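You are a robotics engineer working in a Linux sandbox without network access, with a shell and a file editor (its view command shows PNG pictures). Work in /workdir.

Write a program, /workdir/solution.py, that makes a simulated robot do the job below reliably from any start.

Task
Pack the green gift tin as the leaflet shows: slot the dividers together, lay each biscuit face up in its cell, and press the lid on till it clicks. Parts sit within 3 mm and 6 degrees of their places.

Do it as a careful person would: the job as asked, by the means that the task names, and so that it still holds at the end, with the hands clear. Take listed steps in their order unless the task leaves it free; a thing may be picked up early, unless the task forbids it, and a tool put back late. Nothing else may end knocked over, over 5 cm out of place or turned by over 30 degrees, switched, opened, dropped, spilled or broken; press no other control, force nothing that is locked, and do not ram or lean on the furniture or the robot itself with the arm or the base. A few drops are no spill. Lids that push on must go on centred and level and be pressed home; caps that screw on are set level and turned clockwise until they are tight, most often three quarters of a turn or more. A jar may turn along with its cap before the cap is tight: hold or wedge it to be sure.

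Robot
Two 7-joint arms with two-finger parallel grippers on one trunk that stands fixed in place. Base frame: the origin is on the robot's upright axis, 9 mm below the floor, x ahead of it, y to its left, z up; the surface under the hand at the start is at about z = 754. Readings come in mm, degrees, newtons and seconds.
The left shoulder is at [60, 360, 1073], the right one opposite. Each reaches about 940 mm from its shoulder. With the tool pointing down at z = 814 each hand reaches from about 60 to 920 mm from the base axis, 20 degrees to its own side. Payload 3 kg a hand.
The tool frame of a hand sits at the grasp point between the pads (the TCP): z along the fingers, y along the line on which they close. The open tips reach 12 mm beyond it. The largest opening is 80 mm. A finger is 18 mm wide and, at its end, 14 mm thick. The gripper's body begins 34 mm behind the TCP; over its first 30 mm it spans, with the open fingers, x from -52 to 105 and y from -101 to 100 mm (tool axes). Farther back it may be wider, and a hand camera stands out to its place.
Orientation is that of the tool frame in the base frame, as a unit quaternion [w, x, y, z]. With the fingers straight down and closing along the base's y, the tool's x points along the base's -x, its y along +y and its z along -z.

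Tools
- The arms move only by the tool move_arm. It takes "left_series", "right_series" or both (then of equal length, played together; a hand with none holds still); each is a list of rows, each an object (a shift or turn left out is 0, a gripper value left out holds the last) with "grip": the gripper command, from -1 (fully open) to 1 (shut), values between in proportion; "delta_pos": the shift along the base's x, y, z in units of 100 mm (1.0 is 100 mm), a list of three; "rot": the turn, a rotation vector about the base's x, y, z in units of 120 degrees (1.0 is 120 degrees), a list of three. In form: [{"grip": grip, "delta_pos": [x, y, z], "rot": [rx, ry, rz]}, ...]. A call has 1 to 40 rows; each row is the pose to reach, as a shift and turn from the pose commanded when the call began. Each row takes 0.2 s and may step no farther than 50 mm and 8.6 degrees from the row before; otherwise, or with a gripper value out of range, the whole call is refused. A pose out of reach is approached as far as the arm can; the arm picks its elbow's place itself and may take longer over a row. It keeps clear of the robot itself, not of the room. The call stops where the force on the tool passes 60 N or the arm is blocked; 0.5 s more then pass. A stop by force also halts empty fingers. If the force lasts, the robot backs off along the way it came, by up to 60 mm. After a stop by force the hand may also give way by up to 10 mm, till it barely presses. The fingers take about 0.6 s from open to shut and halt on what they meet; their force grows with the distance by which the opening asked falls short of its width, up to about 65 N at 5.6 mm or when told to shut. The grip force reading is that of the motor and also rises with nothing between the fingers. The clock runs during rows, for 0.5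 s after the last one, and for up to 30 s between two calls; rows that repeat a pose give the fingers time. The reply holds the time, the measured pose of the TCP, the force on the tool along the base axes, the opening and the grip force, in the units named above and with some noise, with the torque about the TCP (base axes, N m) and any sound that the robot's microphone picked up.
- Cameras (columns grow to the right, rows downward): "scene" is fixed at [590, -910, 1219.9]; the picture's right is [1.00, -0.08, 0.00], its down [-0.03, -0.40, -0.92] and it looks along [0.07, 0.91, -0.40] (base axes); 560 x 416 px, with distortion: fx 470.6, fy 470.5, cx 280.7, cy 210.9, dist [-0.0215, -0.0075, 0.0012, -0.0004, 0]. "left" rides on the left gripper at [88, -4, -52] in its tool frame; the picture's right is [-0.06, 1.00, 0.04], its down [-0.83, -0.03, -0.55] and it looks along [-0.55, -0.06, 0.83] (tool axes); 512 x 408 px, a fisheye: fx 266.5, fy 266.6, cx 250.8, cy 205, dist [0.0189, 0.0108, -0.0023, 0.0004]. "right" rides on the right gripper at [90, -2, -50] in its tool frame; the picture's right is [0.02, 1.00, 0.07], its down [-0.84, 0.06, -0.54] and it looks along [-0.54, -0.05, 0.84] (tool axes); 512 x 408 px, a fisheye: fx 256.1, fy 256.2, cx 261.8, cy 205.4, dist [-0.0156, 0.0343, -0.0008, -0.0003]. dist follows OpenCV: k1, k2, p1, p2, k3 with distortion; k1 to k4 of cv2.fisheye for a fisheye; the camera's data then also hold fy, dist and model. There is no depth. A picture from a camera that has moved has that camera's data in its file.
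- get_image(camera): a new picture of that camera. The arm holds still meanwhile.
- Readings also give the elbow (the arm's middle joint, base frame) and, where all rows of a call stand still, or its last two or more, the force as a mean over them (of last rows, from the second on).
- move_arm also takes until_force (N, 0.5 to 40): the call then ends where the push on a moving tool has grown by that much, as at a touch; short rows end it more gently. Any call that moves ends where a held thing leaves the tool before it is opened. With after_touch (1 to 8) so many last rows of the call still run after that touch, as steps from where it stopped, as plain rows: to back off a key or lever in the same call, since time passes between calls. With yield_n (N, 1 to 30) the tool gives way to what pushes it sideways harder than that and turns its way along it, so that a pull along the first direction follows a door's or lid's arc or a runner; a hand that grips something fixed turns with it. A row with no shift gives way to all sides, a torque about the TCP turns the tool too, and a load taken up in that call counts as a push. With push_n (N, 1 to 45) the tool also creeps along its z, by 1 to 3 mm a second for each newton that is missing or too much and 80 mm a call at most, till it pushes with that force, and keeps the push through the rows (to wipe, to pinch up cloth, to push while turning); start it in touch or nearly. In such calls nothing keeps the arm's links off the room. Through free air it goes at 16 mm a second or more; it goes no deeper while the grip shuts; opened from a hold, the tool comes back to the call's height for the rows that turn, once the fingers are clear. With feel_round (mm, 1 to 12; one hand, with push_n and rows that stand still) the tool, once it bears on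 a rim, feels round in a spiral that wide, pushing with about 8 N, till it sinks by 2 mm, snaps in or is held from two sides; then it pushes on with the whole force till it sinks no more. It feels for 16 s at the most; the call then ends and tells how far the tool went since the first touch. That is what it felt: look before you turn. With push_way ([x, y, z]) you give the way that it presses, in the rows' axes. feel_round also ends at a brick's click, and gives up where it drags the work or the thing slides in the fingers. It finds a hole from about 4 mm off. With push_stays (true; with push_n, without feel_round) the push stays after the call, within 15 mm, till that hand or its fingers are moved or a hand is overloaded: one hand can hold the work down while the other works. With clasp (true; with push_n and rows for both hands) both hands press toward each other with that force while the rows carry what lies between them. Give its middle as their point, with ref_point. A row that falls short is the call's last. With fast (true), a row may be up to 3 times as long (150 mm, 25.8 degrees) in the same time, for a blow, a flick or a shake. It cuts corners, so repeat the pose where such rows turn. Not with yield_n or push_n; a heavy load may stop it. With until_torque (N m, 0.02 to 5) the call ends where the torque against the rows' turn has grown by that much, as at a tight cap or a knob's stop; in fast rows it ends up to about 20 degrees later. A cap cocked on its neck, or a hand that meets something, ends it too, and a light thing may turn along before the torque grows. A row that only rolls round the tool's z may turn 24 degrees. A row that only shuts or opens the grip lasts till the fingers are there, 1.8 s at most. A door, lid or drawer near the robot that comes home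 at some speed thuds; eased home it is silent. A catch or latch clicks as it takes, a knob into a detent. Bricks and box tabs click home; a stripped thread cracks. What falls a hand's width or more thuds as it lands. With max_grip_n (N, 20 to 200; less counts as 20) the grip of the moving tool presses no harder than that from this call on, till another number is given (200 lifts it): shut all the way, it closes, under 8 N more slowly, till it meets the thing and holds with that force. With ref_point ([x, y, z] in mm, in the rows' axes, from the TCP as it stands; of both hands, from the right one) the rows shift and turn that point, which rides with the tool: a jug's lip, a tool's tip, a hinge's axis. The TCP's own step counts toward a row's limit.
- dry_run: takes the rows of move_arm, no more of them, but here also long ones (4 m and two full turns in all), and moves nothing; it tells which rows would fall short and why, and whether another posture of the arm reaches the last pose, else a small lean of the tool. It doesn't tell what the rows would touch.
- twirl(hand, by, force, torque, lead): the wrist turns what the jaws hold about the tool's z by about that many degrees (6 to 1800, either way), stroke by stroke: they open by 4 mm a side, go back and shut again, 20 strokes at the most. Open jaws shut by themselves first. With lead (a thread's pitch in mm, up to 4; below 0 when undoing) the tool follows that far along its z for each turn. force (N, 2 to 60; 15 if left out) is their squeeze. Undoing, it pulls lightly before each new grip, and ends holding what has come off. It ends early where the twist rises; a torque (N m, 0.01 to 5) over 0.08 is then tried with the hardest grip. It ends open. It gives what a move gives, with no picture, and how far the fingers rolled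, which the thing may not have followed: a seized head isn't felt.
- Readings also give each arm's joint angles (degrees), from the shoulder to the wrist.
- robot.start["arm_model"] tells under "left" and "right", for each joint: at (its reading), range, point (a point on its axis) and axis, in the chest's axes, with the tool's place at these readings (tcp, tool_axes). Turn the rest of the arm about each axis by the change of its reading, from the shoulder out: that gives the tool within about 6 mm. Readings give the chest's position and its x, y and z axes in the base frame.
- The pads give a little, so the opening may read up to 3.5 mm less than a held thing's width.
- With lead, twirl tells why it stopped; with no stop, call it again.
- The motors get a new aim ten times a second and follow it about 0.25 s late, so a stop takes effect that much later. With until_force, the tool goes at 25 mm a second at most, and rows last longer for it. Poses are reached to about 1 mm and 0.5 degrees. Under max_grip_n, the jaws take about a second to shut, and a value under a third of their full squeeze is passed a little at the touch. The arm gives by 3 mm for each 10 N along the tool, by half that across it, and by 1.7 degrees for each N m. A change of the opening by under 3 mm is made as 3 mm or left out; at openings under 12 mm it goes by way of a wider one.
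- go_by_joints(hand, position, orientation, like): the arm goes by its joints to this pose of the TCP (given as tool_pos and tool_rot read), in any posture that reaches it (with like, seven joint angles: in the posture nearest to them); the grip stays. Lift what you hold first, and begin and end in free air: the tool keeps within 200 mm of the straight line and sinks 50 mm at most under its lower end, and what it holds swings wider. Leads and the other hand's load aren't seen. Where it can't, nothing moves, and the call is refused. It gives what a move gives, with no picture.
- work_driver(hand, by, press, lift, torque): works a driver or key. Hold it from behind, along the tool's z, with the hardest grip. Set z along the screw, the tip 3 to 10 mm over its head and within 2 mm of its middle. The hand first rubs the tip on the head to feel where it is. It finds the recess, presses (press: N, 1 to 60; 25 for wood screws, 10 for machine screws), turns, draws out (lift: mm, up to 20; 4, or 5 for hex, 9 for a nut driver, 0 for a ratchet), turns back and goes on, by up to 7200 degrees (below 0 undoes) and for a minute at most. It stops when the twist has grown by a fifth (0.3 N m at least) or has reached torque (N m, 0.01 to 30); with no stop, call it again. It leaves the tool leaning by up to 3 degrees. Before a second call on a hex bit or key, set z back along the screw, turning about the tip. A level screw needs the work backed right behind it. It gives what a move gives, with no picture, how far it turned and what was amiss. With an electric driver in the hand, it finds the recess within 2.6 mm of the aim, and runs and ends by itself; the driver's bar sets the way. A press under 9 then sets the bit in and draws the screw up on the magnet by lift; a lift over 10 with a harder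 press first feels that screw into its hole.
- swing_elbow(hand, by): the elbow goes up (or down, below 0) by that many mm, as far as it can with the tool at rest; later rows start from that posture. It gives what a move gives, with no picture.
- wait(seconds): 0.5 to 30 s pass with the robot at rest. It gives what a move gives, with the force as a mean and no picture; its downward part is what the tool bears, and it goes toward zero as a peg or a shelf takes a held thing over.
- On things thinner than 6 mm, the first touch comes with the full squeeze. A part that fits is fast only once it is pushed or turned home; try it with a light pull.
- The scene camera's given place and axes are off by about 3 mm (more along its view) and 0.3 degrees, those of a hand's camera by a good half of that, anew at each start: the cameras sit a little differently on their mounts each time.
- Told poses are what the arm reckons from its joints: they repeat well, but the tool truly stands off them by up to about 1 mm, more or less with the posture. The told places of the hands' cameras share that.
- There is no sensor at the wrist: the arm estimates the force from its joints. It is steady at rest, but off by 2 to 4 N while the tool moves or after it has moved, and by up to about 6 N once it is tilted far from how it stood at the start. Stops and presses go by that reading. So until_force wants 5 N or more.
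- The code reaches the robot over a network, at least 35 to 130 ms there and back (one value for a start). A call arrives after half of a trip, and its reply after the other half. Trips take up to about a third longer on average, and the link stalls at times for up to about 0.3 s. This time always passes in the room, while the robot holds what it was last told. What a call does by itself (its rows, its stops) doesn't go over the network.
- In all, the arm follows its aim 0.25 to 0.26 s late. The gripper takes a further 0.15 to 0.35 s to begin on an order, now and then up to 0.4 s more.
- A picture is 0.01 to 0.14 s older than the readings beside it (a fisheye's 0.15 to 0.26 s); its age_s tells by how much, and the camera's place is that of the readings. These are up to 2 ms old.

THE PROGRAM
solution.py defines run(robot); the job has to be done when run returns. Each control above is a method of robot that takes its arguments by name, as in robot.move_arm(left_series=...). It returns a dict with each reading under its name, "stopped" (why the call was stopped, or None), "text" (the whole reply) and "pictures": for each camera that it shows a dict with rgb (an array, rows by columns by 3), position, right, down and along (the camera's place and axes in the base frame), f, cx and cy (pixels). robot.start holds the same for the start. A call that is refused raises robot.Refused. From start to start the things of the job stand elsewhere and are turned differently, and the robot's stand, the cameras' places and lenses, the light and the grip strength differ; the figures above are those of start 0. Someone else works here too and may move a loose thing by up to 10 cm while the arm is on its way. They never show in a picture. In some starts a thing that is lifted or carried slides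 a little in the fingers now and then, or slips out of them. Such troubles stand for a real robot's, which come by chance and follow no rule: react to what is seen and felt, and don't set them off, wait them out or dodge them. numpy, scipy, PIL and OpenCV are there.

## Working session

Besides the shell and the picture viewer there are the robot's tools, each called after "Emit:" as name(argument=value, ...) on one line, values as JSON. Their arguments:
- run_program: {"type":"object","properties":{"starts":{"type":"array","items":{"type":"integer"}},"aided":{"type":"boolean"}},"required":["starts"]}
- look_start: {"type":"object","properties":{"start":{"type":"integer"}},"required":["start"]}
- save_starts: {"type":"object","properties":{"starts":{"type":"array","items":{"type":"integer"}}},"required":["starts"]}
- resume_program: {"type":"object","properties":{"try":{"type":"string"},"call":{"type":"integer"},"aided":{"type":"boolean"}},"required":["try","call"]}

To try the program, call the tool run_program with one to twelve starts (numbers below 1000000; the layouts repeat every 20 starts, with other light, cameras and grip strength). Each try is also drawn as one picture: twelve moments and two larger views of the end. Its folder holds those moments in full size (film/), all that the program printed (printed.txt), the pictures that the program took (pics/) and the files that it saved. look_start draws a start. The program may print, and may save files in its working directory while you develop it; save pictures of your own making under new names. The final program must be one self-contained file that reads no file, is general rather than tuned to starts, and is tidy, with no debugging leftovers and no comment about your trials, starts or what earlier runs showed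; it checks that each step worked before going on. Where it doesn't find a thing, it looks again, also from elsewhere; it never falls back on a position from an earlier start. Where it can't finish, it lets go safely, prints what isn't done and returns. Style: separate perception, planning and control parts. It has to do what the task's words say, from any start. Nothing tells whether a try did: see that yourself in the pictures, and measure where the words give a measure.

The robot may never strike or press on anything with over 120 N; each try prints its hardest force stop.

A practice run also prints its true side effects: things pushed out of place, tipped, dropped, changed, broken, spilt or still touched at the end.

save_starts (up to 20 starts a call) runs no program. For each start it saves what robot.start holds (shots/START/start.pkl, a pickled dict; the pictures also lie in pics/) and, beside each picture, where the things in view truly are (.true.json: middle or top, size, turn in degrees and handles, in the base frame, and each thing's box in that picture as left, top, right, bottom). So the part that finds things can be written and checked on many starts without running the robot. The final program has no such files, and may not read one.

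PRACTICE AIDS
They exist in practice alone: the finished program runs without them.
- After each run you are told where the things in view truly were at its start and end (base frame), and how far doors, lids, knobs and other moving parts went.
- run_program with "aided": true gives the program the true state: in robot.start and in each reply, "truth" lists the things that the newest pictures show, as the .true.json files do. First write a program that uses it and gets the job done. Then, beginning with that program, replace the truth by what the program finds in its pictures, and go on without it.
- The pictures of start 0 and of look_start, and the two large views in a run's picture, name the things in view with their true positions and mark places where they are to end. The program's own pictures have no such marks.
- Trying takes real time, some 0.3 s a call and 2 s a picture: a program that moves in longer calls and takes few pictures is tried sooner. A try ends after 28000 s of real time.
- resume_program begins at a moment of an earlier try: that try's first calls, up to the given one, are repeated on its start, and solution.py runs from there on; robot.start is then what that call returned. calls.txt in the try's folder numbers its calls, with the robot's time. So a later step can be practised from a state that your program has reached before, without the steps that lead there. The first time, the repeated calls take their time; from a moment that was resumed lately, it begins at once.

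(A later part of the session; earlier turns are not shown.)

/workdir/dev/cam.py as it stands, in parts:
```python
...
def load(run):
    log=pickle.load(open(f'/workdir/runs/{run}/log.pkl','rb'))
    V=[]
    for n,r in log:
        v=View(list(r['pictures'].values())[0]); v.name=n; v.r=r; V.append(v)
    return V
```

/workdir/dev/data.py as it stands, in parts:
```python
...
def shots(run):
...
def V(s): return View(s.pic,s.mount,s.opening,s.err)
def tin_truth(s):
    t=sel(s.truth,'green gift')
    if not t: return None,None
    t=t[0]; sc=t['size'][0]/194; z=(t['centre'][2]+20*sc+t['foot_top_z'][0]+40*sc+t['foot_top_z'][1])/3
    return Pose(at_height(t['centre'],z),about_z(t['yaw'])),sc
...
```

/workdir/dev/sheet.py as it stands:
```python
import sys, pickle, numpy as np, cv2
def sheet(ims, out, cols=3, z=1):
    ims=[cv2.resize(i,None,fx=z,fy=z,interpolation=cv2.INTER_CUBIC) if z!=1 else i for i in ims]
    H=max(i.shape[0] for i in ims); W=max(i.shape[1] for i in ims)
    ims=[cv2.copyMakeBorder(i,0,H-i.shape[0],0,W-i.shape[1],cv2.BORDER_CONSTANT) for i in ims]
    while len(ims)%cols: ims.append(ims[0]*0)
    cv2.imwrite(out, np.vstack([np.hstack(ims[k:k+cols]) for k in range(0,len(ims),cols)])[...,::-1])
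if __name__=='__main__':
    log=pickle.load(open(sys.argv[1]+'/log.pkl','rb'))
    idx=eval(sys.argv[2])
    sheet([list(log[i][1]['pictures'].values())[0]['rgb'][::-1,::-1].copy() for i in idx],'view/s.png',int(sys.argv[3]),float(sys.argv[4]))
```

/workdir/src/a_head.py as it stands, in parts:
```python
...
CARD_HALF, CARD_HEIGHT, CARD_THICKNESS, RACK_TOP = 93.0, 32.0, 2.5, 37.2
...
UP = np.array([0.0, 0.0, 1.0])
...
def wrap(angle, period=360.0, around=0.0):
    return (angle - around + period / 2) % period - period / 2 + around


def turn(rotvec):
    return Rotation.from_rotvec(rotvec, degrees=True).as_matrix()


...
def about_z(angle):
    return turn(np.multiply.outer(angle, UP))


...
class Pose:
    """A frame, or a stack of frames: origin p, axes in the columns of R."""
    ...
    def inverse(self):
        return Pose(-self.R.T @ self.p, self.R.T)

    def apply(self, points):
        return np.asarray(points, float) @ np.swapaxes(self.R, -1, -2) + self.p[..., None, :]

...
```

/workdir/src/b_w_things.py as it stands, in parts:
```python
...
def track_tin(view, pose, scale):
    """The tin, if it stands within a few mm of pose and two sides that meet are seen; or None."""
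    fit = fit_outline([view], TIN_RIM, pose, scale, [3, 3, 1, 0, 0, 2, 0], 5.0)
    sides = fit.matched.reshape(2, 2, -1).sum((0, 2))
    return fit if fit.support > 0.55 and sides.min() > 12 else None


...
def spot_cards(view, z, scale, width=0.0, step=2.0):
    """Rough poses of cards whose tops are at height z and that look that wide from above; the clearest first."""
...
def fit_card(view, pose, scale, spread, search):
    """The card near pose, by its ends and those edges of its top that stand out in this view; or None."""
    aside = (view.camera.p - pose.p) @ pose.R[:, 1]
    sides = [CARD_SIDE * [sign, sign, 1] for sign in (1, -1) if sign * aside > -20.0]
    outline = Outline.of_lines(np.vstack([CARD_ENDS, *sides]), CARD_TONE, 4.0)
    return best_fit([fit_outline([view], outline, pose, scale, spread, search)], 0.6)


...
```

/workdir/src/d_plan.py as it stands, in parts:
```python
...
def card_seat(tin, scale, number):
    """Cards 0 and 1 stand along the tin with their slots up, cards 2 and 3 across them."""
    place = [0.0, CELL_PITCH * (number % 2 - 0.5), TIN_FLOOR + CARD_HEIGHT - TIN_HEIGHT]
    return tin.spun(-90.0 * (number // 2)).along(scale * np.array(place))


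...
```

```bash
cd /workdir && cat src/c_reach.py src/e_arm.py dev/rec.py dev/ex32.py; ls runs | tail -8; diff -r dev/src_047 src | head -150
```

```text
# ---------------------------------------------------------------------------------------------
# Planning
# ---------------------------------------------------------------------------------------------

class Reach:
    """What an arm can reach and how it gives under load, from the robot's own arm model."""

    def __init__(self, start, side):
        model = start["arm_model"][side]
        shoulder, elbow, wrist = np.array(model["point"])[[1, 3, 5]]
        hand = np.array(model["tcp"]) - wrist
        along = hand @ model["axis"][6]
        self.shoulder = np.array(start["chest position"]) + shoulder
        self.span = length(elbow - shoulder) + length(wrist - elbow)
        self.hand_length, self.hand_offset = abs(along), np.sqrt(hand @ hand - along ** 2)
        low, high = sorted(-np.sign(along) * np.array(model["range"][6]))
        self.twist_middle, self.twist_range = (low + high) / 2, (high - low) / 2

    def slack(self, pose):
        """How far the arm is from being fully stretched."""
        along = pose.R[..., :, 2]
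        flange = pose.p - self.hand_length * along - self.shoulder
        axial = np.sum(flange * along, -1)
        radial = np.sqrt(np.maximum(np.sum(flange ** 2, -1) - axial ** 2, 0.0))
        return self.span - np.hypot(axial, radial - self.hand_offset)

    def twist(self, pose):
        """The wrist's turn from the posture with the camera on the shoulder's side."""
        home = np.einsum("...i,...ij->...j", self.shoulder - pose.p, pose.R)
        return wrap(bearing(home), around=self.twist_middle)

    def yaw(self, pose):
        """The hand's yaw, counted the way round that the wrist can go."""
        return wrap(pose.yaw, around=self.twist(pose) + bearing(pose.p - self.shoulder))

    def cost(self, pose):
        """0 for a comfortable pose, more near the arm's limits, infinite beyond them."""
        slack, twist = self.slack(pose), self.twist(pose)
        spare = self.twist_range - np.abs(twist - self.twist_middle)
        cost = (np.maximum(0.0, 25.0 - slack) ** 2 / 25.0 + np.maximum(0.0, 30.0 - spare) / 3.0
                + np.abs(twist) / 60.0)
        return np.where((slack > 2.0) & (spare > 10.0), cost, np.inf)

    def drawn_in(self, pose, slack):
        """The pose, shifted toward the shoulder as far as it takes to leave that much slack."""
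        for _ in range(6):
            lack = slack - self.slack(pose)
            if lack > 0:
                pose = pose.moved(lack * heading(bearing(self.shoulder - pose.p)))
        return pose

    def give(self, pose):
        """Shift and turn of the tool for each mm that an upward force lifts it off its aim."""
        arm = pose.p - self.shoulder
        outward, radius = heading(bearing(arm)), length(arm[:2])
        return UP - 0.65 * arm[2] / radius * outward, np.degrees(1.1 / radius) * np.cross(outward, UP)

    def path(self, start, goal, step):
        """Poses from start to goal, at most step apart, that ease in and out and stay in reach."""
        spin = self.yaw(goal) - self.yaw(start)
        swing = rotvec_of(about_z(-spin) @ goal.R @ start.R.T)
        slack = min(self.slack(start), self.slack(goal), 15.0) - 1.0
        count = int(np.ceil(1.3 * max(length(goal.p - start.p) / step, (abs(spin) + length(swing)) / 8.0, 0.1)))
        while True:
            shares = np.arange(1, count + 1) / count
            shares -= 0.3 * np.sin(2 * np.pi * shares) / (2 * np.pi)
            poses = [self.drawn_in(Pose(start.p + t * (goal.p - start.p),
                                        about_z(t * spin) @ turn(t * swing) @ start.R), slack) for t in shares]
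            if length(np.diff([start.p] + [pose.p for pose in poses], axis=0)).max() < 48.0:
                return poses
            count += 2


# ---------------------------------------------------------------------------------------------
# Control
# ---------------------------------------------------------------------------------------------

class Arm:
    """One arm with its gripper and camera. Moves are given as poses in the base frame."""

    def __init__(self, robot, side):
        self.robot, self.side, self.reach = robot, side, Reach(robot.start, side)
        self.rest = hand_pose(self.reach.shoulder * [1, 1.15, 1] + [350.0, 0.0, -50.0], 0.0)
        self.heard, self.taken_from = "", None
        self._read(robot.start)
        self.aim = self.pose
        self.mount = self.pose.inverse() * camera_pose(robot.start["pictures"][side])
        self.mount_errors = []

    def _read(self, reply):
        w, x, y, z = reply[self.side + "_tool_rot"]
        self.pose = Pose(np.array(reply[self.side + "_tool_pos"], float), Rotation.from_quat([x, y, z, w]).as_matrix())
        self.joints = reply[self.side + "_joint angles"]
        self.upward_force = reply[self.side + "_wrist_force"][2]
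        self.opening, self.squeeze = reply[self.side + "_grip_width"], reply[self.side + "_grasp_force"]
        self.heard += str(reply.get("heard") or "")

    def _send(self, poses, opening=None, **options):
        """One call of move_arm. True if it ended early."""
        grip = {} if opening is None else {"grip": float(np.clip(1 - 2 * opening / WIDE_OPEN, -1, 1))}
        rows = [{"delta_pos": ((pose.p - self.aim.p) / 100).tolist(),
                 "rot": (rotvec_of(pose.R @ self.aim.R.T) / 120).tolist(), **grip} for pose in poses]
        reply = self.robot.move_arm(**{self.side + "_series": rows}, **options)
        self._read(reply)
        fell_short = bool(reply["stopped"]) or "out of reach" in reply["text"]
        self.aim = self.pose if fell_short else poses[-1]
        if "left the tool" in (reply["stopped"] or ""):
            self.taken_from = None
            raise Trouble("it left the fingers")
        return fell_short

    def _follow(self, goals, step, **options):
        poses = [pose for start, goal in zip([self.aim, *goals], goals) for pose in self.reach.path(start, goal, step)]
        poses.append(poses[-1])
        return not any(self._send(poses[first:first + 40], **options) for first in range(0, len(poses), 40))

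    def _straighten(self):
        """Undo the elbow's drift to the side, which would take it toward walls and the shoulder to its stops."""
        if abs(self.joints[2]) > 40.0:
            with suppress(self.robot.Refused):
                self._read(self.robot.swing_elbow(hand=self.side, by=200))
                self.aim = self.pose
        if abs(self.joints[2]) > 100.0:
            ahead = hand_pose(self.reach.shoulder + [540.0, 0.0, -20.0], 0.0)
            self.move(ahead)
            x, y, z, w = Rotation.from_matrix(ahead.R).as_quat()
            self._read(self.robot.go_by_joints(hand=self.side, position=ahead.p.tolist(), orientation=[w, x, y, z],
                                               like=EASY_POSTURE))
            self.aim = self.pose

    def is_at(self, pose, within):
        return length(pose.p - self.pose.p) < within and length(rotvec_of(pose.R @ self.pose.R.T)) < within

    def move(self, *goals, step=40.0, opening=None):
        arrived = self._follow(goals, step, opening=opening) or self.is_at(goals[-1], 6.0)
        require(arrived, "the arm was stopped on its way")

    def travel(self, goal, clear_height, opening=None):
        """Go to goal through free air, moving sideways only at or above clear_height."""
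        if self.aim.p[2] < clear_height - 1.0:
            self.move(self.aim.raised(clear_height - self.aim.p[2]))
        self._straighten()
        self.move(goal.raised(max(0.0, clear_height - goal.p[2])), goal, opening=opening)
        if not self.is_at(goal, 1.2):
            self.aim = self.pose
            self.move(goal)

    def lower(self, goal):
        """Go gently to goal. False if the hand touched something before it was there."""
        return self._follow([goal], 5.0, until_force=8.0) or self.is_at(goal, 1.5)

    def press(self, line, limit, step=3.0, sound=None):
        """Push down along the upright through line till a sound, or till the force passes limit(height over line).

        The arm gives sideways as well as upward, so its aim is led off the line to make up for that.
        The hand ends unloaded; the height at which it stopped is returned.
        """
        rest, self.heard = self.upward_force, ""
        shift, spin = self.reach.give(line)
        while True:
            height, sag = self.pose.p[2] - line.p[2], max(0.0, self.pose.p[2] - self.aim.p[2])
            loaded = sag > 1.0
            if height < -14.0 or sag > 45.0 or (sound and sound in self.heard):
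                break
            if loaded and self.upward_force - rest > limit(height):
                break
            lead = loaded * (sag + step / 2)
            if self._send([Pose(at_height(line.p - lead * shift, self.aim.p[2] - step), turn(-lead * spin) @ line.R)]):
                break
        height = self.pose.p[2] - line.p[2]
        self.move(self.pose, step=10.0)
        return height

    def rub(self, shift, spin):
        """Settle lightly on what lies just under the fingertips, then shift and turn it.

        It is twisted to and fro on the way, so that it slides easily and doesn't drag along what it lies on.
        """
        forces = [self.upward_force]
        while len(forces) < 15 and self.upward_force < np.median(forces) + 2.2:
            self._send([self.aim.raised(-0.6)])
            forces.append(self.upward_force)
        self.move(*twisting(self.aim, shift, spin, 12.0), step=2.0)

    def open_to(self, opening, force=FULL_GRIP):
        self._send([self.aim] * 3, opening, max_grip_n=force)

    def clamp(self, thickness, force=FULL_GRIP):
        """Shut the fingers on a sturdy thing."""
        self.open_to(0.0, force)
        self.taken_from = self.aim
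        require(max(0.3, thickness - 4.0) < self.opening < thickness + 3.0, "the fingers missed it")

    def cradle(self, opening):
        """Hold a brittle thing with the weakest grip, at an opening only a little under its width."""
        self.open_to(opening, WEAKEST_GRIP)
        self.taken_from = self.aim
        require(self.squeeze > 1.5, "the fingers missed it")

    def release(self):
        self.taken_from = None
        self.open_to(max(14.0, self.opening + 5.0))

    def look(self):
        picture = self.robot.get_image(camera=self.side)["pictures"][self.side]
        if self.opening > WIDE_OPEN - 5.0 and len(self.mount_errors) < 5:
            error = find_mount_error(View(picture, self.mount, self.opening))
            self.mount_errors += [] if error is None else [error]
        return View(picture, self.mount, self.opening, np.median(self.mount_errors or [np.zeros(3)], 0))


# ---- development recorder (not part of the final program)
import pickle as _pickle, sys as _sys, time as _time
_run = run
class _Rec:
    def __init__(s, robot):
        s._r = robot; s.start = robot.start; s.Refused = robot.Refused; s.log = [('start', {}, robot.start, '')]; s.truth = {}
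    def __getattr__(s, n):
        f = getattr(s._r, n)
        def call(**kw):
            fr = _sys._getframe(1); names = []
            while fr and fr.f_code.co_name not in ('run', 'attempt'): names.append(fr.f_code.co_name); fr = fr.f_back
            r = f(**kw); s.log.append((n, kw, r, '<'.join(names)))
            if n in ('swing_elbow', 'go_by_joints'): note(n, kw['hand'], [l[2][kw['hand'] + '_joint angles'][:3] for l in s.log if 'time_s' in l[2] and 'left_elbow' in l[2]][-2:])
            if r.get('stopped') or r.get('heard') or 'out of reach' in r.get('text', ''):
                note('!!', '<'.join(names[1:]), r.get('stopped'), r.get('heard'), [str(r[k])[:120] for k in r if 'reach' in k])
            return r
        return call
NOTES = []
def note(*a):
    NOTES.append('[%d] ' % (len(REC.log) - 1) + ' '.join(str(np.round(x, 2)) if isinstance(x, (float, np.ndarray, np.floating)) else str(x) for x in a))
def _true(name, p):
    c = [t for t in REC.log[-1][2].get('truth') or [] if name in t['name']]
    return min(c, key=lambda t: length(t['centre'] - p)) if c else None
def _after(cls, name):
    def deco(g):
        f = getattr(cls, name)
        def w(self, *a, **k):
            r = f(self, *a, **k); g(self, r, *a, **k); return r
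        setattr(cls, name, w)
    return deco
@_after(Packer, 'attempt')
def _(s, r, name, step): note('STEP', name, r, 't', [l[2]['time_s'] for l in REC.log if 'time_s' in l[2]][-1])
@_after(Packer, 'find_tin')
def _(s, r):
    t = _true('green gift', s.tin.p); note('tin', s.tin.p, s.tin.yaw, '%.4f' % s.scale, s.table, t and (t['centre'], t['yaw'], round(t['size'][0] / 194, 3), t['foot_top_z']))
@_after(Packer, 'prepare')
def _(s, r): note('prepared', s.tin.p, s.tin.yaw, len(s.cards), len(s.biscuits), len(s.tray_rim))
@_after(Packer, 'find_biscuits')
def _(s, r, near): note('biscuits', [(b.kind[0], *np.round(b.pose.p - s.table * UP).astype(int).tolist(), int(b.pose.lean)) for b in s.biscuits])
@_after(Packer, 'is_seated')
def _(s, r, card, n): note('seated', r, card and (card_seat(s.tin, s.scale, n).inverse() * card).apply(np.array([[93., 0, 0], [-93, 0, 0]])).ravel())
@_after(Packer, 'inspect_cells')
def _(s, r):
    o = []
    for c, b in s.in_cells.items():
        d, a = misplacement(b); o.append('%s%.1f/%.0f' % (b.kind[0], length(d), a))
        t, T = _true('biscuit', b.pose.p), _true('green gift', s.tin.p)
        if t and T:
            psi = wrap(T['yaw'], 90, s.tin.yaw); o[-1] += '(%.1f/%.0f)' % (flat_distance(t['centre'], biscuit_seat(Pose(np.array(T['centre']), about_z(psi)), T['size'][0] / 194, c).p), wrap(psi - t['yaw'], SYMMETRY[b.kind]))
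    note('cells', *o)
@_after(Packer, 'look_into')
def _(s, r, c): note('look_into', c, *(misplacement(r) if r else [None]))
@_after(Packer, 'view_lid')
def _(s, r, g): note('lid', *([r.pose.p - s.tin.p, wrap(r.pose.yaw - s.tin.yaw, 90), r.pose.lean, r.support] if r else [None]))
@_after(Arm, 'press')
def _(s, r, line, *a):
    L = []
    for l in REC.log[-2::-1]:
        if not l[3].startswith('_send<press'): break
        L.append('%.1f:%.0f' % (l[2][s.side + '_tool_pos'][2] - line.p[2], l[2][s.side + '_wrist_force'][2]))
    note('press', s.pose.p - line.p, *L[::-1])
@_after(Arm, 'cradle')
def _(s, r, w): note('cradle', s.side, 'over ask', s.opening - w, s.squeeze, 'lean', s.pose.lean)
@_after(Arm, 'clamp')
def _(s, r, *a): note('clamp', s.side, s.opening, 'lean', s.pose.lean)
_lower = Arm.lower
def _lw(s, goal):
    e0 = s.pose.p - s.aim.p; r = _lower(s, goal); note('lower', _sys._getframe(1).f_code.co_name, s.side, e0, s.pose.p - goal.p, wrap(s.pose.yaw - goal.yaw)); return r
Arm.lower = _lw
_thb = track_held_biscuit
def track_held_biscuit(view, held, scale):
    r = _thb(view, held, scale); d = held.pose.inverse() * r; note('held', held.kind, held.pose.p, d.p, rotvec_of(d.R)); return r
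@_after(Packer, 'find_fallen_card')
def _(s, r, **k):
    note('FALLEN', *([r.p, r.yaw, r.lean] if r else [None]), [(t['centre'], t['yaw'], t['foot_top_z']) for t in REC.log[-1][2].get('truth') or [] if 'card' in t['name']])
@_after(Arm, 'rub')
def _(s, r, *a): note('RUB', *a)
def run(robot):
    global REC
    REC = _Rec(robot); t = _time.process_time()
    try: _run(REC)
    finally:
        note('cpu', _time.process_time() - t)
        _pickle.dump(REC.log, open('rec.pkl', 'wb'))
        open('notes.txt', 'w').write('\n'.join(NOTES) + '\n')

# forced drops of cards
_rng=np.random.default_rng(); _ic=Packer.insert_card; _done=set()
def _ins(s,number,carry):
    if number not in _done:
        _done.add(number); A=s.arm; A.move(A.aim.raised(20),step=8.); A.move(A.aim.raised(s.clear_height-A.aim.p[2]))
        g=(card_seat(s.tin,s.scale,number).spun(carry.spin)*carry.grasp); g=g.raised(s.clear_height-g.p[2])
        for o in s.arms.values():
            if o is not A and not o.is_at(o.rest,10.): o.travel(o.rest,s.clear_height,80.)
        P=A.reach.path(A.aim,g,40.); k=_rng.integers(2,len(P)); note('DROP at',k,len(P))
        A._send(P[:k]); A.taken_from=None; A._send(P[k:k+3],12.); raise Trouble('forced drop')
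    return _ic(s,number,carry)
Packer.insert_card=_ins
def run(robot):
    P=Packer(robot)
    steps=[("find",P.find_tin),("prep",P.prepare)]+[(f"div {n}",partial(P.slot_card,n)) for n in range(4)]
    for name,step in steps:
        if not any(P.attempt(name,step) for _ in range(3)): print('FAILED',name); return
    print('ok')
047_start414
047_start424
047_start429
047_start430
047_start437
048_start404
049_start406
049_start424
diff -r dev/src_047/a_head.py src/a_head.py
9a10
> from itertools import islice, permutations, product
41a43
> HANDS_APART = 95.0
diff -r dev/src_047/b_w_things.py src/b_w_things.py
121,123c121,123
< def spot_cards(view, z, scale, step=2.0):
<     """Rough poses of upright cards whose tops are at height z, the clearest first."""
<     candidates, run = [], int(2 * CARD_HALF * scale / step) | 1
---
> def spot_cards(view, z, scale, width=0.0, step=2.0):
>     """Rough poses of cards whose tops are at height z and that look that wide from above; the clearest first."""
>     candidates, run, flank = [], int(2 * CARD_HALF * scale / step) | 1, int((12.0 + width / 3) / step)
128c128
<             ridge = image - np.maximum(np.roll(image, 6, 1 - axis), np.roll(image, -6, 1 - axis))
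---
>             ridge = image - np.maximum(np.roll(image, flank, 1 - axis), np.roll(image, -flank, 1 - axis))
164,165c164,165
< def has_slots_up(view, pose, scale):
<     """Whether the top edge of a card has gaps where slots would open into it."""
---
> def slot_contrast(view, pose, scale, depth):
>     """How clearly a card has gaps, that far under its top edge, where slots would be."""
167c167
<     tone = view.colours(pose.apply(scale * along[..., None] * [1, 0, 0] - 0.5 * UP)) @ CARD_TONE
---
>     tone = view.colours(pose.apply(scale * along[..., None] * [1, 0, 0] - depth * UP)) @ CARD_TONE
169c169,199
<     return np.mean(np.median(tone, 1) - tone[:, 22:-22].min(1)) > 0.2
---
>     return np.mean(np.median(tone, 1) - tone[:, 22:-22].min(1))
> 
> 
> def has_slots_up(view, pose, scale):
>     return slot_contrast(view, pose, scale, 0.5) > 0.2
> 
> 
> # A fallen card has its own frame: at the middle of its upper face, with y toward the edge that belongs on top.
> 
> CARD_FACE = Outline.of_lines([np.array(line) * [sign, sign, 1] for sign in (1, -1) for line in (
>     [[5 - CARD_HALF, -CARD_HEIGHT / 2, 0.0], [CARD_HALF - 5, -CARD_HEIGHT / 2, 0.0]],
>     [[CARD_HALF, 3 - CARD_HEIGHT / 2, 0.0], [CARD_HALF, CARD_HEIGHT / 2 - 3, 0.0]])], CARD_TONE, 3.0)
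> 
> 
> def top_of_fallen(scale):
>     """The usual frame of a card, in its frame as a fallen one."""
>     return Pose(scale * np.array([0.0, CARD_HEIGHT, -CARD_THICKNESS]) / 2, turn([-90.0, 0.0, 0.0]))
> 
> 
> def fit_fallen_card(views, guesses, scale):
>     """The card that lies on a face near one of the guesses, level or with an end propped up; or None."""
>     fits = [fit_outline(views, CARD_FACE, Pose(guess.p, guess.R @ turn([0.0, pitch, 0.0])), scale,
>                         [6, 6, 8, 12, 6, 4, 0], 12.0) for guess in guesses for pitch in (0.0, -10.0, 10.0)]
>     return best_fit([fit for fit in fits if fit.pose.lean < 40.0], 0.75)
> 
> 
> def turned_for_slots(views, fallen, scale, slots_up):
>     """The frame of a fallen card, turned so that the slots will open upward or downward as asked."""
>     return (max if slots_up else min)(
>         (fallen, fallen.spun(180.0)),
>         key=lambda pose: sum(slot_contrast(view, pose * top_of_fallen(scale), scale, 7.0) for view in views))
diff -r dev/src_047/d_plan.py src/d_plan.py
44,45c44,45
< def edge_grasps(depth):
<     return grasps(depth, (0.0, 180.0), (0.0, -8.0, 8.0, -16.0, 16.0))
---
> def edge_grasps(depth, yaws=(0.0, 180.0)):
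>     return grasps(depth, yaws, (0.0, -8.0, 8.0, -16.0, 16.0))
69a70,74
> def fingertips(opening):
>     return [[x, side * (opening / 2 + y), TIP] for x in (-FINGER_HALF_WIDTH, 0.0, FINGER_HALF_WIDTH)
>             for y in (0.0, FINGER_THICKNESS / 2, FINGER_THICKNESS) for side in (1, -1)]
> 
> 
72,74c77,78
<     fingers = [[x, side * (opening / 2 + y), TIP] for x in (-FINGER_HALF_WIDTH, 0.0, FINGER_HALF_WIDTH)
<                for y in (0.0, FINGER_THICKNESS / 2, FINGER_THICKNESS) for side in (1, -1)]
<     points = hands.apply(np.vstack([fingers, GRIPPER_BODY]))
---
>     fingers = fingertips(opening)
>     points = hands.apply(fingers + GRIPPER_BODY)
95,97c99,135
< def lowest_tip(hand, opening):
<     corners = [[x * FINGER_HALF_WIDTH, y * (opening / 2 + FINGER_THICKNESS), TIP] for x in (1, -1) for y in (1, -1)]
<     return hand.apply(corners)[:, 2].min()
---
> def room_in_tin(hand, opening, tin, scale, cards):
>     """How far a hand keeps from the walls of the tin and from the first cards in it."""
>     tips, body = hand.apply(fingertips(opening)), hand.apply(GRIPPER_BODY)
>     seats = [card_seat(tin, scale, number) for number in range(cards)]
>     gaps = [np.maximum(np.abs(outside_square(tips, tin, TIN_HALF * scale - 3.0)) - 2.0, tips[:, 2] - tin.p[2] + 9.0),
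>             np.maximum(outside_square(body, tin, TIN_HALF * scale), body[:, 2] - tin.p[2] + 3.0)]
>     gaps += [np.maximum(np.abs((tips - seat.p) @ seat.R[:, 1]), tips[:, 2] - seat.p[2] + 9.0) for seat in seats]
>     return np.concatenate(gaps).min()
> 
> 
> @dataclass
> class Handover:
>     """A way to stand a fallen card up: one arm takes it by its edges, then the other by its faces for a carry."""
>     cost: float
>     side: str
>     grasp: Pose
>     meeting: Pose
>     carry: Carry
> 
> 
> def plan_handovers(reaches, fallen, tin, scale, number):
>     """The ways to bring a fallen card to the seat of that number, the easiest first."""
>     plans, seat = [], card_seat(tin, scale, number)
>     between = np.mean([reach.shoulder for reach in reaches.values()], 0) + [500.0, 0.0, -130.0]
>     for (giver, taker), end, out in product(permutations(reaches), (1.0, -1.0), scale * np.array([72.0, 58.0, 44.0])):
>         edges = grasps(6.0, [90.0 + 90.0 * end], (0.0, -10.0, 10.0, -20.0, 20.0)).moved([end * out, 0.0, 0.0])
>         room = np.array([room_in_tin(hand, CARD_HEIGHT * scale + 6.0, tin, scale, number) for hand in fallen * edges])
>         costs = reaches[giver].cost(fallen * edges) + edges.lean / 2 + np.maximum(0.0, 7.0 - room) ** 2 - out / 5
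>         faces = edge_grasps(15.0, [90.0 - 90.0 * end]).moved([end * (out - HANDS_APART), 0.0, 0.0])
>         carry = min((plan_carry({taker: reaches[taker]}, taker, seat.spun(spin), seat, 180.0, faces)
>                      for spin in (0.0, 180.0)), key=lambda each: each.cost)
>         grasp, toward = edges[costs.argmin()], bearing(reaches[taker].shoulder - reaches[giver].shoulder)
>         meeting = min((Pose(between, about_z(toward - 90.0 + veer) @ turn([45.0, 0.0, 0.0])) for veer in (0, -25, 25)),
>                       key=lambda pose: reaches[giver].cost(pose * grasp)
>                       + reaches[taker].cost(pose * top_of_fallen(scale) * carry.grasp))
>         plans.append(Handover(costs.min() + carry.cost, giver, grasp, meeting, carry))
>     return sorted((plan for plan in plans if np.isfinite(plan.cost)), key=lambda plan: plan.cost)
diff -r dev/src_047/f_job.py src/f_job.py
82a83,85
>     def look_from_two_sides(self, target):
>         return [self.look_at(target, 220.0, [self.outward(target) + veer], 25.0) for veer in (-45.0, 45.0)]
> 
236,239c239,252
<         card = None if self.take_stock() is None else self.card_over_seat(number)
<         if self.is_seated(card, number):
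<             return
<         card = card or self.find_card(slots_up=number < 2)
---
>         card = fallen = None
>         if self.take_stock() is not None:
>             card = self.card_over_seat(number)
>             if self.is_seated(card, number):
>                 return
>             fallen = self.find_fallen_card(slots_up=number < 2)
>         if fallen:
>             self.insert_card(number, self.stand_up(fallen, number))
>         else:
>             self.insert_card(number, self.fetch_card(card or self.find_card(slots_up=number < 2), number))
>         self.arm.release()
>         require(self.is_seated(self.card_over_seat(number), number), "it doesn't sit right")
> 
>     def fetch_card(self, card, number):
244,246c257,299
```

```bash
cd /workdir && awk -F'[][]' '$2>=150' runs/049_start406/notes.txt | cut -c1-330 | head -60; echo; awk -F'[][]' '$2>=60' runs/049_start424/notes.txt | cut -c1-330 | head -50; cat dev/ex31.py; ls runs/049_start406 runs/049_start406/pics | tail -40
```

```text
[159] press [-0.37  0.77  0.12] 41.1:1 37.6:-1 33.5:-1 30.5:-0 27.1:1 23.8:0 20.1:1 16.5:1 13.0:1 9.5:1 6.1:2 2.6:2 0.2:3 0.1:10 0.1:16
[165] seated True [ 93.05  -0.41   1.16 -92.95  -1.14   0.78]
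[165] STEP div 1 True t 328.6
[167] swing_elbow left [[-69.4, -56.8, 54.9], [-25.7, -33.8, 16.7]]
[167] !! travel<go<look_at<search<card_sightings<find_card<slot_card None None ['row 1']
[177] lower take left [-0.49 -0.45 -0.28] [-0.59 -0.15 -0.18] -0.14
[178] clamp left 1.8 lean 0.23
[180] DROP at 9 10
[183] STEP div 2 False t 360.6
[186] cells
[190] seated False None
[196] swing_elbow left [[-0.6, 52.1, 46.7], [22.4, 41.6, 14.2]]
[196] !! travel<go<look_at<look_from_two_sides<find_fallen_card<w<slot_card None None ['row 1']
[262] FALLEN None [([670.0, -44.0, 759.0], 15.0, [743.0, 775.0]), ([654.0, 17.0, 759.0], -165.0, [743.0, 776.0]), ([628.0, -21.0, 785.0], 104.0, [763.0, 807.0]), ([575.0, 248.0, 760.0], 93.0, [744.0, 776.0])]
[270] lower take left [-0.43  0.48  0.02] [0.07 0.28 0.12] 0.17
[271] clamp left 1.8 lean 0.32
[282] press [ 0.64 -0.69 33.52] 40.8:0 37.2:1 34.5:1 33.9:6 33.7:11
[297] press [-0.18 -0.6  24.66] 40.9:0 37.3:1 34.1:1 30.4:1 28.9:3 26.5:6 26.4:12 26.2:17 25.7:22
[303] seated False [ 91.58   3.    23.93 -94.42   3.13  24.71]
[304] STEP div 2 False t 604.9
[307] cells
[311] seated False [ 95.66   3.67  22.88 -90.34   4.    22.81]
[362] FALLEN None [([665.0, -48.0, 759.0], 15.0, [743.0, 775.0]), ([649.0, 14.0, 759.0], -165.0, [743.0, 775.0]), ([626.0, -25.0, 769.0], 105.0, [752.0, 786.0]), ([628.0, -25.0, 784.0], 105.0, [768.0, 800.0])]
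[366] lower take left [ 0.25 -0.22  0.25] [-0.15 -0.42  0.05] 0.22
[367] clamp left 4.0 lean 0.34
[375] lower let_go left [-0.05  0.08  0.95] [-0.05 -0.12  2.35] -0.19
[377] STEP div 2 False t 772.6
[377] cpu 81.81

[63] FALLEN [586.29 391.63 759.99] -83.7 0.59 [([588.0, 392.0, 757.0], 96.0, [756.0, 759.0]), ([604.0, 478.0, 763.0], 94.0, [746.0, 780.0]), ([637.0, 480.0, 763.0], 94.0, [746.0, 780.0]), ([671.0, 483.0, 763.0], 94.0, [746.0, 780.0])]
[65] !! <genexpr><_follow<lower<_lw<stand_up<slot_card stopped in row 8 (left hand): the force on the tool changed by as much as was asked; the commanded pose now lies on the row's line, as far along as the tool got None []
[65] lower stand_up left [-0.39  0.36  0.03] [ 0.31  0.86 25.33] -0.13
[68] !! <genexpr><_follow<lower<_lw<stand_up<slot_card stopped in row 7 (left hand): the force on the tool changed by as much as was asked; the commanded pose now lies on the row's line, as far along as the tool got None []
[68] lower stand_up left [-0.29 -0.85 -0.66] [-0.29 -0.65 25.94] 0.35
[71] lower stand_up left [-0.64 -0.33 -0.01] [ 0.06  0.17 -0.61] -0.46
[72] clamp left 32.8 lean 0.36
[78] clamp right 1.7 lean 44.36
[83] swing_elbow right [[142.8, -33.3, -112.0], [161.1, -19.5, -123.1]]
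[83] !! travel<go<insert_card<_ins<slot_card None None ['row 1']
[85] go_by_joints right [[119.4, 1.8, -119.8], [12.0, -1.1, -12.0]]
[93] press [ 3.000e-02 -8.000e-01  3.652e+01] 43.0:-2 39.3:-0 37.6:3 36.8:7
[103] press [-0.54 -0.33 38.08] 43.0:-1 39.9:0 38.5:4 37.9:7
[113] press [ 0.41 -0.47 37.7 ] 43.1:-0 39.1:-0 38.0:3 37.3:8
[136] press [0.01 0.04 1.7 ] 43.2:0 39.6:-0 36.0:1 32.4:2 28.7:1 25.7:-1 21.9:-1 18.6:0 15.0:-0 11.2:1 8.2:0 5.2:0 1.8:0 1.7:5 1.6:13 1.6:17 1.5:24
[142] seated True [ 9.316e+01  3.000e-02  3.800e-01 -9.283e+01 -2.000e-02  8.000e-01]
[142] STEP div 0 True t 259.0
[151] lower take left [-0.05  0.43 -0.02] [-0.25  0.13  0.38] -0.31
[152] clamp left 1.7 lean 0.36
[154] DROP at 10 12
[157] STEP div 1 False t 287.8
[159] cells
[163] seated False None
[209] FALLEN None [([701.0, 105.0, 762.0], -154.0, [745.0, 779.0]), ([665.0, 179.0, 778.0], 28.0, [761.0, 796.0]), ([643.0, 481.0, 763.0], 94.0, [746.0, 780.0]), ([677.0, 484.0, 763.0], 94.0, [746.0, 780.0])]
[297] STEP div 1 False t 551.7
[298] swing_elbow right [[-4.4, 65.3, 40.3], [3.3, 60.7, 23.7]]
[298] !! travel<go<look_at<view_tin<inspect_cells<w<take_stock<slot_card None None ['row 1']
[301] cells
[305] seated False None
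[347] FALLEN None [([701.0, 105.0, 762.0], -154.0, [745.0, 779.0]), ([665.0, 179.0, 778.0], 28.0, [761.0, 796.0]), ([643.0, 481.0, 763.0], 94.0, [746.0, 780.0]), ([677.0, 484.0, 763.0], 94.0, [746.0, 780.0])]
[422] swing_elbow right [[-48.8, 1.4, 46.8], [-48.8, 1.3, 46.8]]
[422] !! travel<go<look_at<search<card_sightings<find_card<slot_card None None ['row 1']
[437] STEP div 1 False t 811.4
[437] cpu 107.31

def run(robot):
    r=robot.get_image(camera='left'); r2=robot.get_image(camera='right'); w=robot.wait(seconds=.5)
    robot.start={**ARM,**w,'pictures':{**r['pictures'],**r2['pictures']}}
    P=Packer(robot); A=P.arm=P.arms['left']; P.table=741.2; P.scale=1.048
    card=Pose(np.array([670.66,184.1,764.]),turn([-86.28,-36.136,18.21]))
    x,n=card.R[:,0],-card.R[:,1]
    tips=card.p+45*x-6*n
    hands=[Pose(tips+TIP*n,np.array([s*x,np.cross(-n,s*x),-n]).T) for s in (1,-1)]
    hand=min(hands,key=lambda h:A.reach.cost(h)); print([A.reach.cost(h) for h in hands])
    P.go(hand.along([0,0,-40.]),42.); A.look(); print(A.lower(hand))
    def T(): return [(t['centre'],t['yaw'],t['foot_top_z']) for t in REC.log[-1][2]['truth'] if 'card' in t['name']][:2]
    A.open_to(32*1.048-2.0,20); print(A.opening,A.squeeze,A.heard,T())
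    A.move(A.aim.raised(100),step=10.); A.look(); print(A.opening,A.squeeze,A.heard,T())
    A.open_to(20.,20); print(A.opening,A.squeeze,A.heard,T()); A.look()
    robot.wait(seconds=3); print(T())
374_left.json
374_left.png
376_left.json
376_left.png
378_left.json
378_left.png
380_left.json
380_left.png
382_left.json
382_left.png
384_left.json
384_left.png
387_left.json
387_left.png
389_left.json
389_left.png
391_left.json
391_left.png
393_left.json
393_left.png
395_left.json
395_left.png
397_left.json
397_left.png
399_left.json
399_left.png
401_left.json
401_left.png
404_left.json
404_left.png
406_left.json
406_left.png
408_left.json
408_left.png
410_left.json
410_left.png
412_left.json
412_left.png
420_left.json
420_left.png
```

```bash
cd /workdir && cat dev/data.py; cat dev/c.py; python3 - <<'E'
import pickle
for r,a,b in (('049_start406',183,215),('049_start424',157,185)):
    L=pickle.load(open(f'runs/{r}/rec.pkl','rb'))
    print(r,[(i,L[i][3].split('<')[2:4]) for i in range(a,b) if L[i][0]=='get_image'])
E
```

```text
import pickle,glob,sys,os,numpy as np,cv2
sys.path.insert(0,'/workdir/dev')
from sheet import sheet
np.set_printoptions(precision=2,suppress=True,linewidth=200)
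for f in sorted(glob.glob('/workdir/src/[a-d]_*.py')): exec(compile(open(f).read(),f,'exec'))
class Shot: pass
def shots(run):
    log=pickle.load(open(f'/workdir/runs/{run}/rec.pkl','rb')); out=[]
    for i,(n,kw,r,tag) in enumerate(log):
        if 'left_tool_pos' in r: last=r
        for cam,p in (r.get('pictures') or {}).items():
            if cam=='scene': continue
            s=Shot(); s.i=i; s.cam=cam; s.pic=p; s.stack=tag; s.tag=tag.split(':')[-1] if i else 'start'; s.truth=r.get('truth'); s.hand=None; s.opening=80; s.run=run
            if cam!='scene':
                w,x,y,z=last[cam+'_tool_rot']; s.hand=Pose(np.array(last[cam+'_tool_pos'],float),Rotation.from_quat([x,y,z,w]).as_matrix()); s.opening=last[cam+'_grip_width']
            out.append(s)
    for cam in ('left','right'):
        ss=[s for s in out if s.cam==cam]; mount=ss[0].hand.inverse()*camera_pose(ss[0].pic)
        E=[find_mount_error(View(s.pic,mount,opening=s.opening)) for s in ss[:5] if s.opening>75]; E=[e for e in E if e is not None]
        for s in ss: s.mount=mount; s.err=np.median(E,0); s.errs=E
    return out
def V(s): return View(s.pic,s.mount,s.opening,s.err)
def tin_truth(s):
    t=sel(s.truth,'green gift')
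    if not t: return None,None
    t=t[0]; sc=t['size'][0]/194; z=(t['centre'][2]+20*sc+t['foot_top_z'][0]+40*sc+t['foot_top_z'][1])/3
    return Pose(at_height(t['centre'],z),about_z(t['yaw'])),sc
RUNS=[os.path.basename(os.path.dirname(f)) for f in sorted(glob.glob('/workdir/runs/01[23]_*/rec.pkl'))]
def sel(T,n): return [t for t in T if n in t['name']]
def draw(s,v,P,ok=None,z=3,pad=25,gamma=.7,crop=True):
    uv=v.project(P); H,W=v.image.shape[:2]
    ins=(uv>0).all(1)&(uv<[W,H]).all(1)
    lo=np.clip(uv[ins].min(0)-pad,0,None).astype(int) if crop and ins.any() else np.array([0,0]); hi=(uv[ins].max(0)+pad).astype(int) if crop and ins.any() else [W,H]
    im=cv2.resize((255*(s.pic['rgb'][lo[1]:hi[1],lo[0]:hi[0]]/255.)**gamma).astype(np.uint8),None,fx=z,fy=z,interpolation=cv2.INTER_CUBIC)
    for k,u in enumerate(uv):
        if ins[k]: cv2.circle(im,tuple(int(round(c)) for c in (u-lo+.5)*z-.5),1,(0,255,255) if ok is None or ok[k] else (255,0,0),-1)
    return im if s.cam=='scene' else im[::-1,::-1].copy()
import pickle,sys,numpy as np
log=pickle.load(open(f'/workdir/runs/{sys.argv[1]}/rec.pkl','rb'))
for i in eval(sys.argv[2]):
    n,kw,r,tag=log[i]
    if n!='move_arm': print(i,n,tag); continue
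    side='left' if 'left_series' in kw else 'right'; rows=kw[side+'_series']; g=rows[-1].get('grip')
    p=np.array(r[side+'_tool_pos']); T=[t for t in r.get('truth') or [] if 'bisc' in t['name']]
    t=min(T,key=lambda t:np.linalg.norm(t['centre']-p)) if T else None
    print(i,tag[6:40],len(rows),'ask',g and round(40*(1-g),2),p,r[side+'_wrist_force'],r[side+'_grip_width'],r[side+'_grasp_force'],r.get('heard'),t and (np.round(t['centre']-p,1),t['size']),r['time_s'])
049_start406 [(186, ['view_tin', 'inspect_cells']), (188, ['card_over_seat', 'slot_card']), (190, ['beside', 'card_over_seat']), (193, ['search', 'find_fallen_card']), (195, ['look_from_two_sides', 'find_fallen_card']), (198, ['look_from_two_sides', 'find_fallen_card']), (200, ['look_from_two_sides', 'find_fallen_card']), (202, ['look_from_two_sides', 'find_fallen_card']), (204, ['look_from_two_sides', 'find_fallen_card']), (206, ['look_from_two_sides', 'find_fallen_card']), (208, ['look_from_two_sides', 'find_fallen_card']), (210, ['look_from_two_sides', 'find_fallen_card']), (212, ['look_from_two_sides', 'find_fallen_card']), (214, ['look_from_two_sides', 'find_fallen_card'])]
049_start424 [(159, ['view_tin', 'inspect_cells']), (161, ['card_over_seat', 'slot_card']), (163, ['beside', 'card_over_seat']), (165, ['search', 'find_fallen_card']), (167, ['look_from_two_sides', 'find_fallen_card']), (169, ['look_from_two_sides', 'find_fallen_card']), (171, ['look_from_two_sides', 'find_fallen_card']), (173, ['look_from_two_sides', 'find_fallen_card']), (175, ['search', 'find_fallen_card']), (177, ['look_from_two_sides', 'find_fallen_card']), (179, ['look_from_two_sides', 'find_fallen_card']), (181, ['search', 'find_fallen_card']), (183, ['look_from_two_sides', 'find_fallen_card'])]
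```

```bash
cd /workdir && cat dev/sheet.py; python3 - <<'E'
exec(open('dev/data.py').read())
ims=[]
for r,I in (('049_start406',(186,188,190)),('049_start424',(159,161,163))):
    S={s.i:s for s in shots(r) if s.stack.startswith('look')}
    for i in I: ims.append(S[i].pic['rgb'][::-1,::-1])
im=np.vstack([np.hstack(ims[:3]),np.hstack(ims[3:])]); cv2.imwrite('view/stray1.png',im[...,::-1])
E
```

```text
import sys, pickle, numpy as np, cv2
def sheet(ims, out, cols=3, z=1):
    ims=[cv2.resize(i,None,fx=z,fy=z,interpolation=cv2.INTER_CUBIC) if z!=1 else i for i in ims]
    H=max(i.shape[0] for i in ims); W=max(i.shape[1] for i in ims)
    ims=[cv2.copyMakeBorder(i,0,H-i.shape[0],0,W-i.shape[1],cv2.BORDER_CONSTANT) for i in ims]
    while len(ims)%cols: ims.append(ims[0]*0)
    cv2.imwrite(out, np.vstack([np.hstack(ims[k:k+cols]) for k in range(0,len(ims),cols)])[...,::-1])
if __name__=='__main__':
    log=pickle.load(open(sys.argv[1]+'/log.pkl','rb'))
    idx=eval(sys.argv[2])
    sheet([list(log[i][1]['pictures'].values())[0]['rgb'][::-1,::-1].copy() for i in idx],'view/s.png',int(sys.argv[3]),float(sys.argv[4]))
```

View /workdir/view/stray1.png

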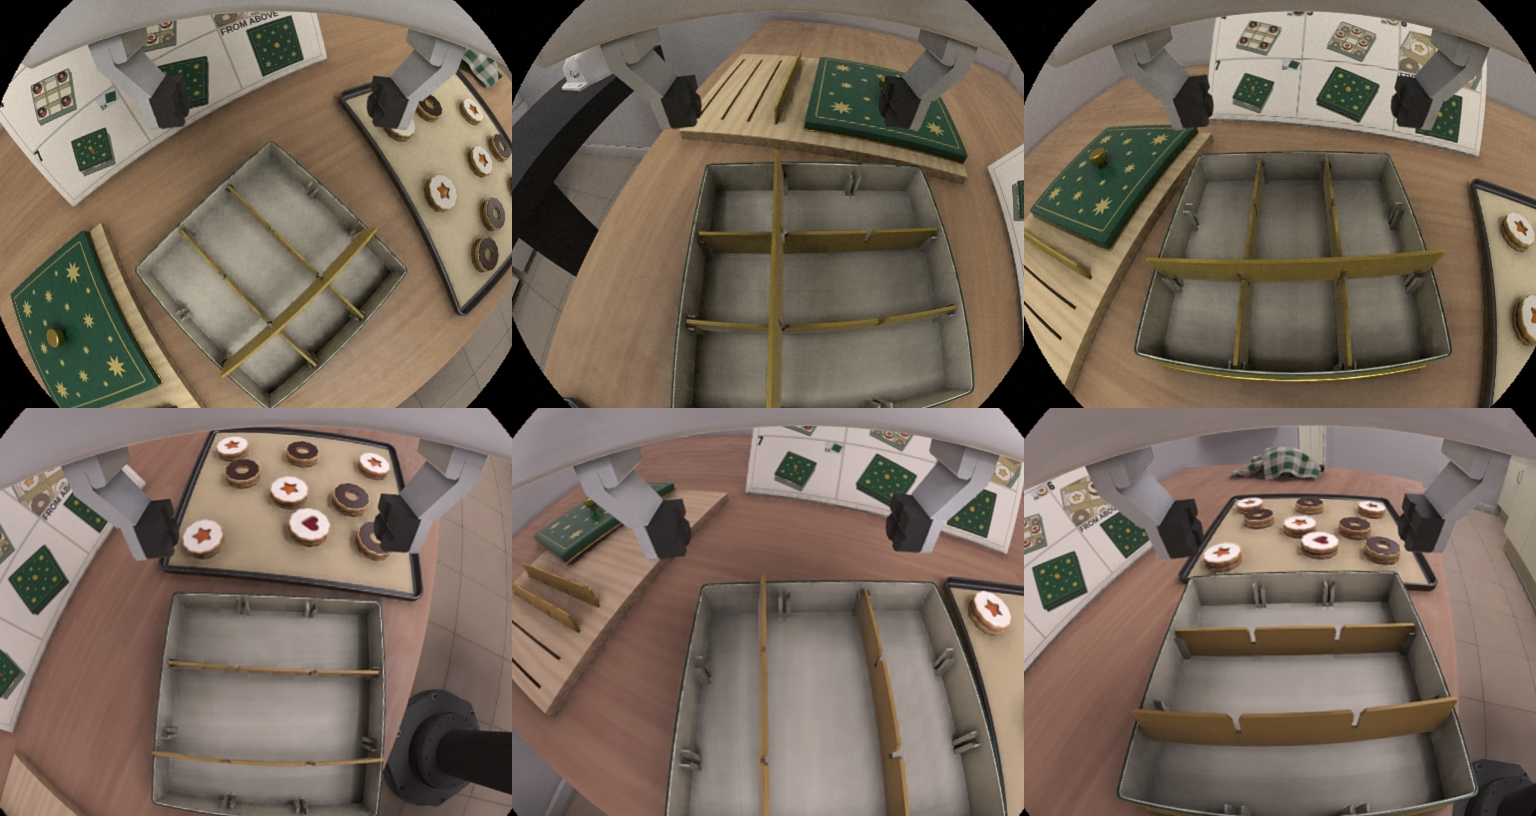

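```bash
cd /workdir && cat > dev/t40.py <<'E'
exec(open('dev/data.py').read())
def mc(top, side, seat, scale, verbose=True):
    for near, far in sorted(product((0.0, 17.0, 34.0), repeat=2), key=sum):
        guess = seat * Pose((near + far) / 2 * scale * UP, turn([0.0, np.degrees((near - far) / (2 * CARD_HALF)), 0.0]))
        lined_up = fit_card(top, guess, scale, [0, 3, 0, 0, 0, 2, 0], 6.0)
        fit = lined_up and fit_card(side, lined_up.pose, scale, [2, 0, 5, 0, 3, 0, 1], 5.0)
        print(near, far, lined_up and (round(lined_up.support,2), (seat.inverse()*lined_up.pose).p), fit and (round(fit.support,2), fit.matched[:6], (seat.inverse()*fit.pose).apply([[93,0,0],[-93,0,0]]).ravel()))
for r,I,n in (('049_start406',(186,188,190),2),('049_start424',(159,161,163),1)):
    S={s.i:s for s in shots(r) if s.stack.startswith('look')}
    a,b,c=(V(S[i]) for i in I); tin,sc=tin_truth(S[I[0]]); tin=Pose(tin.p,about_z(wrap(tin.yaw,90))); tin=track_tin(a,tin,sc).pose
    seat=card_seat(tin,sc,n)
    print(r,[(np.round((seat.inverse()*g).p),round(wrap(g.yaw-seat.yaw,180))) for g in spot_cards(a,seat.p[2]+17,sc)])
    mc(b,c,seat,sc)
E
python3 dev/t40.py
```

```text
049_start406 [(array([ 6., -2., 17.]), -3), (array([42., -4., 17.]), -5), (array([-38.,  -1.,  17.]), -5), (array([-29.,  24.,  17.]), 89), (array([29., 26., 17.]), 89), (array([ 92., -10.,  17.]), -9), (array([ 27., 108.,  17.]), -87), (array([-30., 120.,  17.]), -87), (array([-62.,  -4.,  17.]), 5), (array([316., -77.,  17.]), 81), (array([ 202., -105.,   17.]), 23), (array([-87.,  -3.,  17.]), 3)]
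0.0 0.0 None None
0.0 17.0 (np.float64(0.94), array([ 0.  , -4.41,  8.5 ])) None
17.0 0.0 None None
0.0 34.0 (np.float64(0.95), array([ 0.  , -4.05, 17.  ])) (np.float64(0.94), array([1, 1, 1, 0, 0, 0]), array([ 93.  ,  -4.44,  31.07, -92.7 ,  -3.67,  20.62]))
17.0 17.0 None None
34.0 0.0 None None
17.0 34.0 (np.float64(0.93), array([ 0.  , -3.66, 25.5 ])) (np.float64(1.0), array([1, 1, 1, 1, 1, 1]), array([ 90.8 ,  -4.44,  30.83, -94.83,  -2.84,  19.1 ]))
34.0 17.0 (np.float64(0.89), array([ 0.  , -3.66, 25.5 ])) (np.float64(0.94), array([1, 1, 1, 0, 0, 0]), array([ 92.21,  -5.22,  32.34, -93.21,  -2.08,  17.94]))
34.0 34.0 (np.float64(0.88), array([ 0.  , -3.26, 34.  ])) (np.float64(0.94), array([1, 1, 1, 0, 0, 0]), array([ 93.01,  -4.46,  31.11, -92.5 ,  -2.07,  17.94]))
049_start424 [(array([ -7., -64.,  17.]), 0), (array([-30., -63.,  17.]), 2), (array([-25.,  10.,  17.]), 0), (array([ 4., 12., 17.]), 2)]
0.0 0.0 None None
0.0 17.0 None None
17.0 0.0 None None
0.0 34.0 None None
17.0 17.0 None None
34.0 0.0 None None
17.0 34.0 None None
34.0 17.0 None None
34.0 34.0 None None
```

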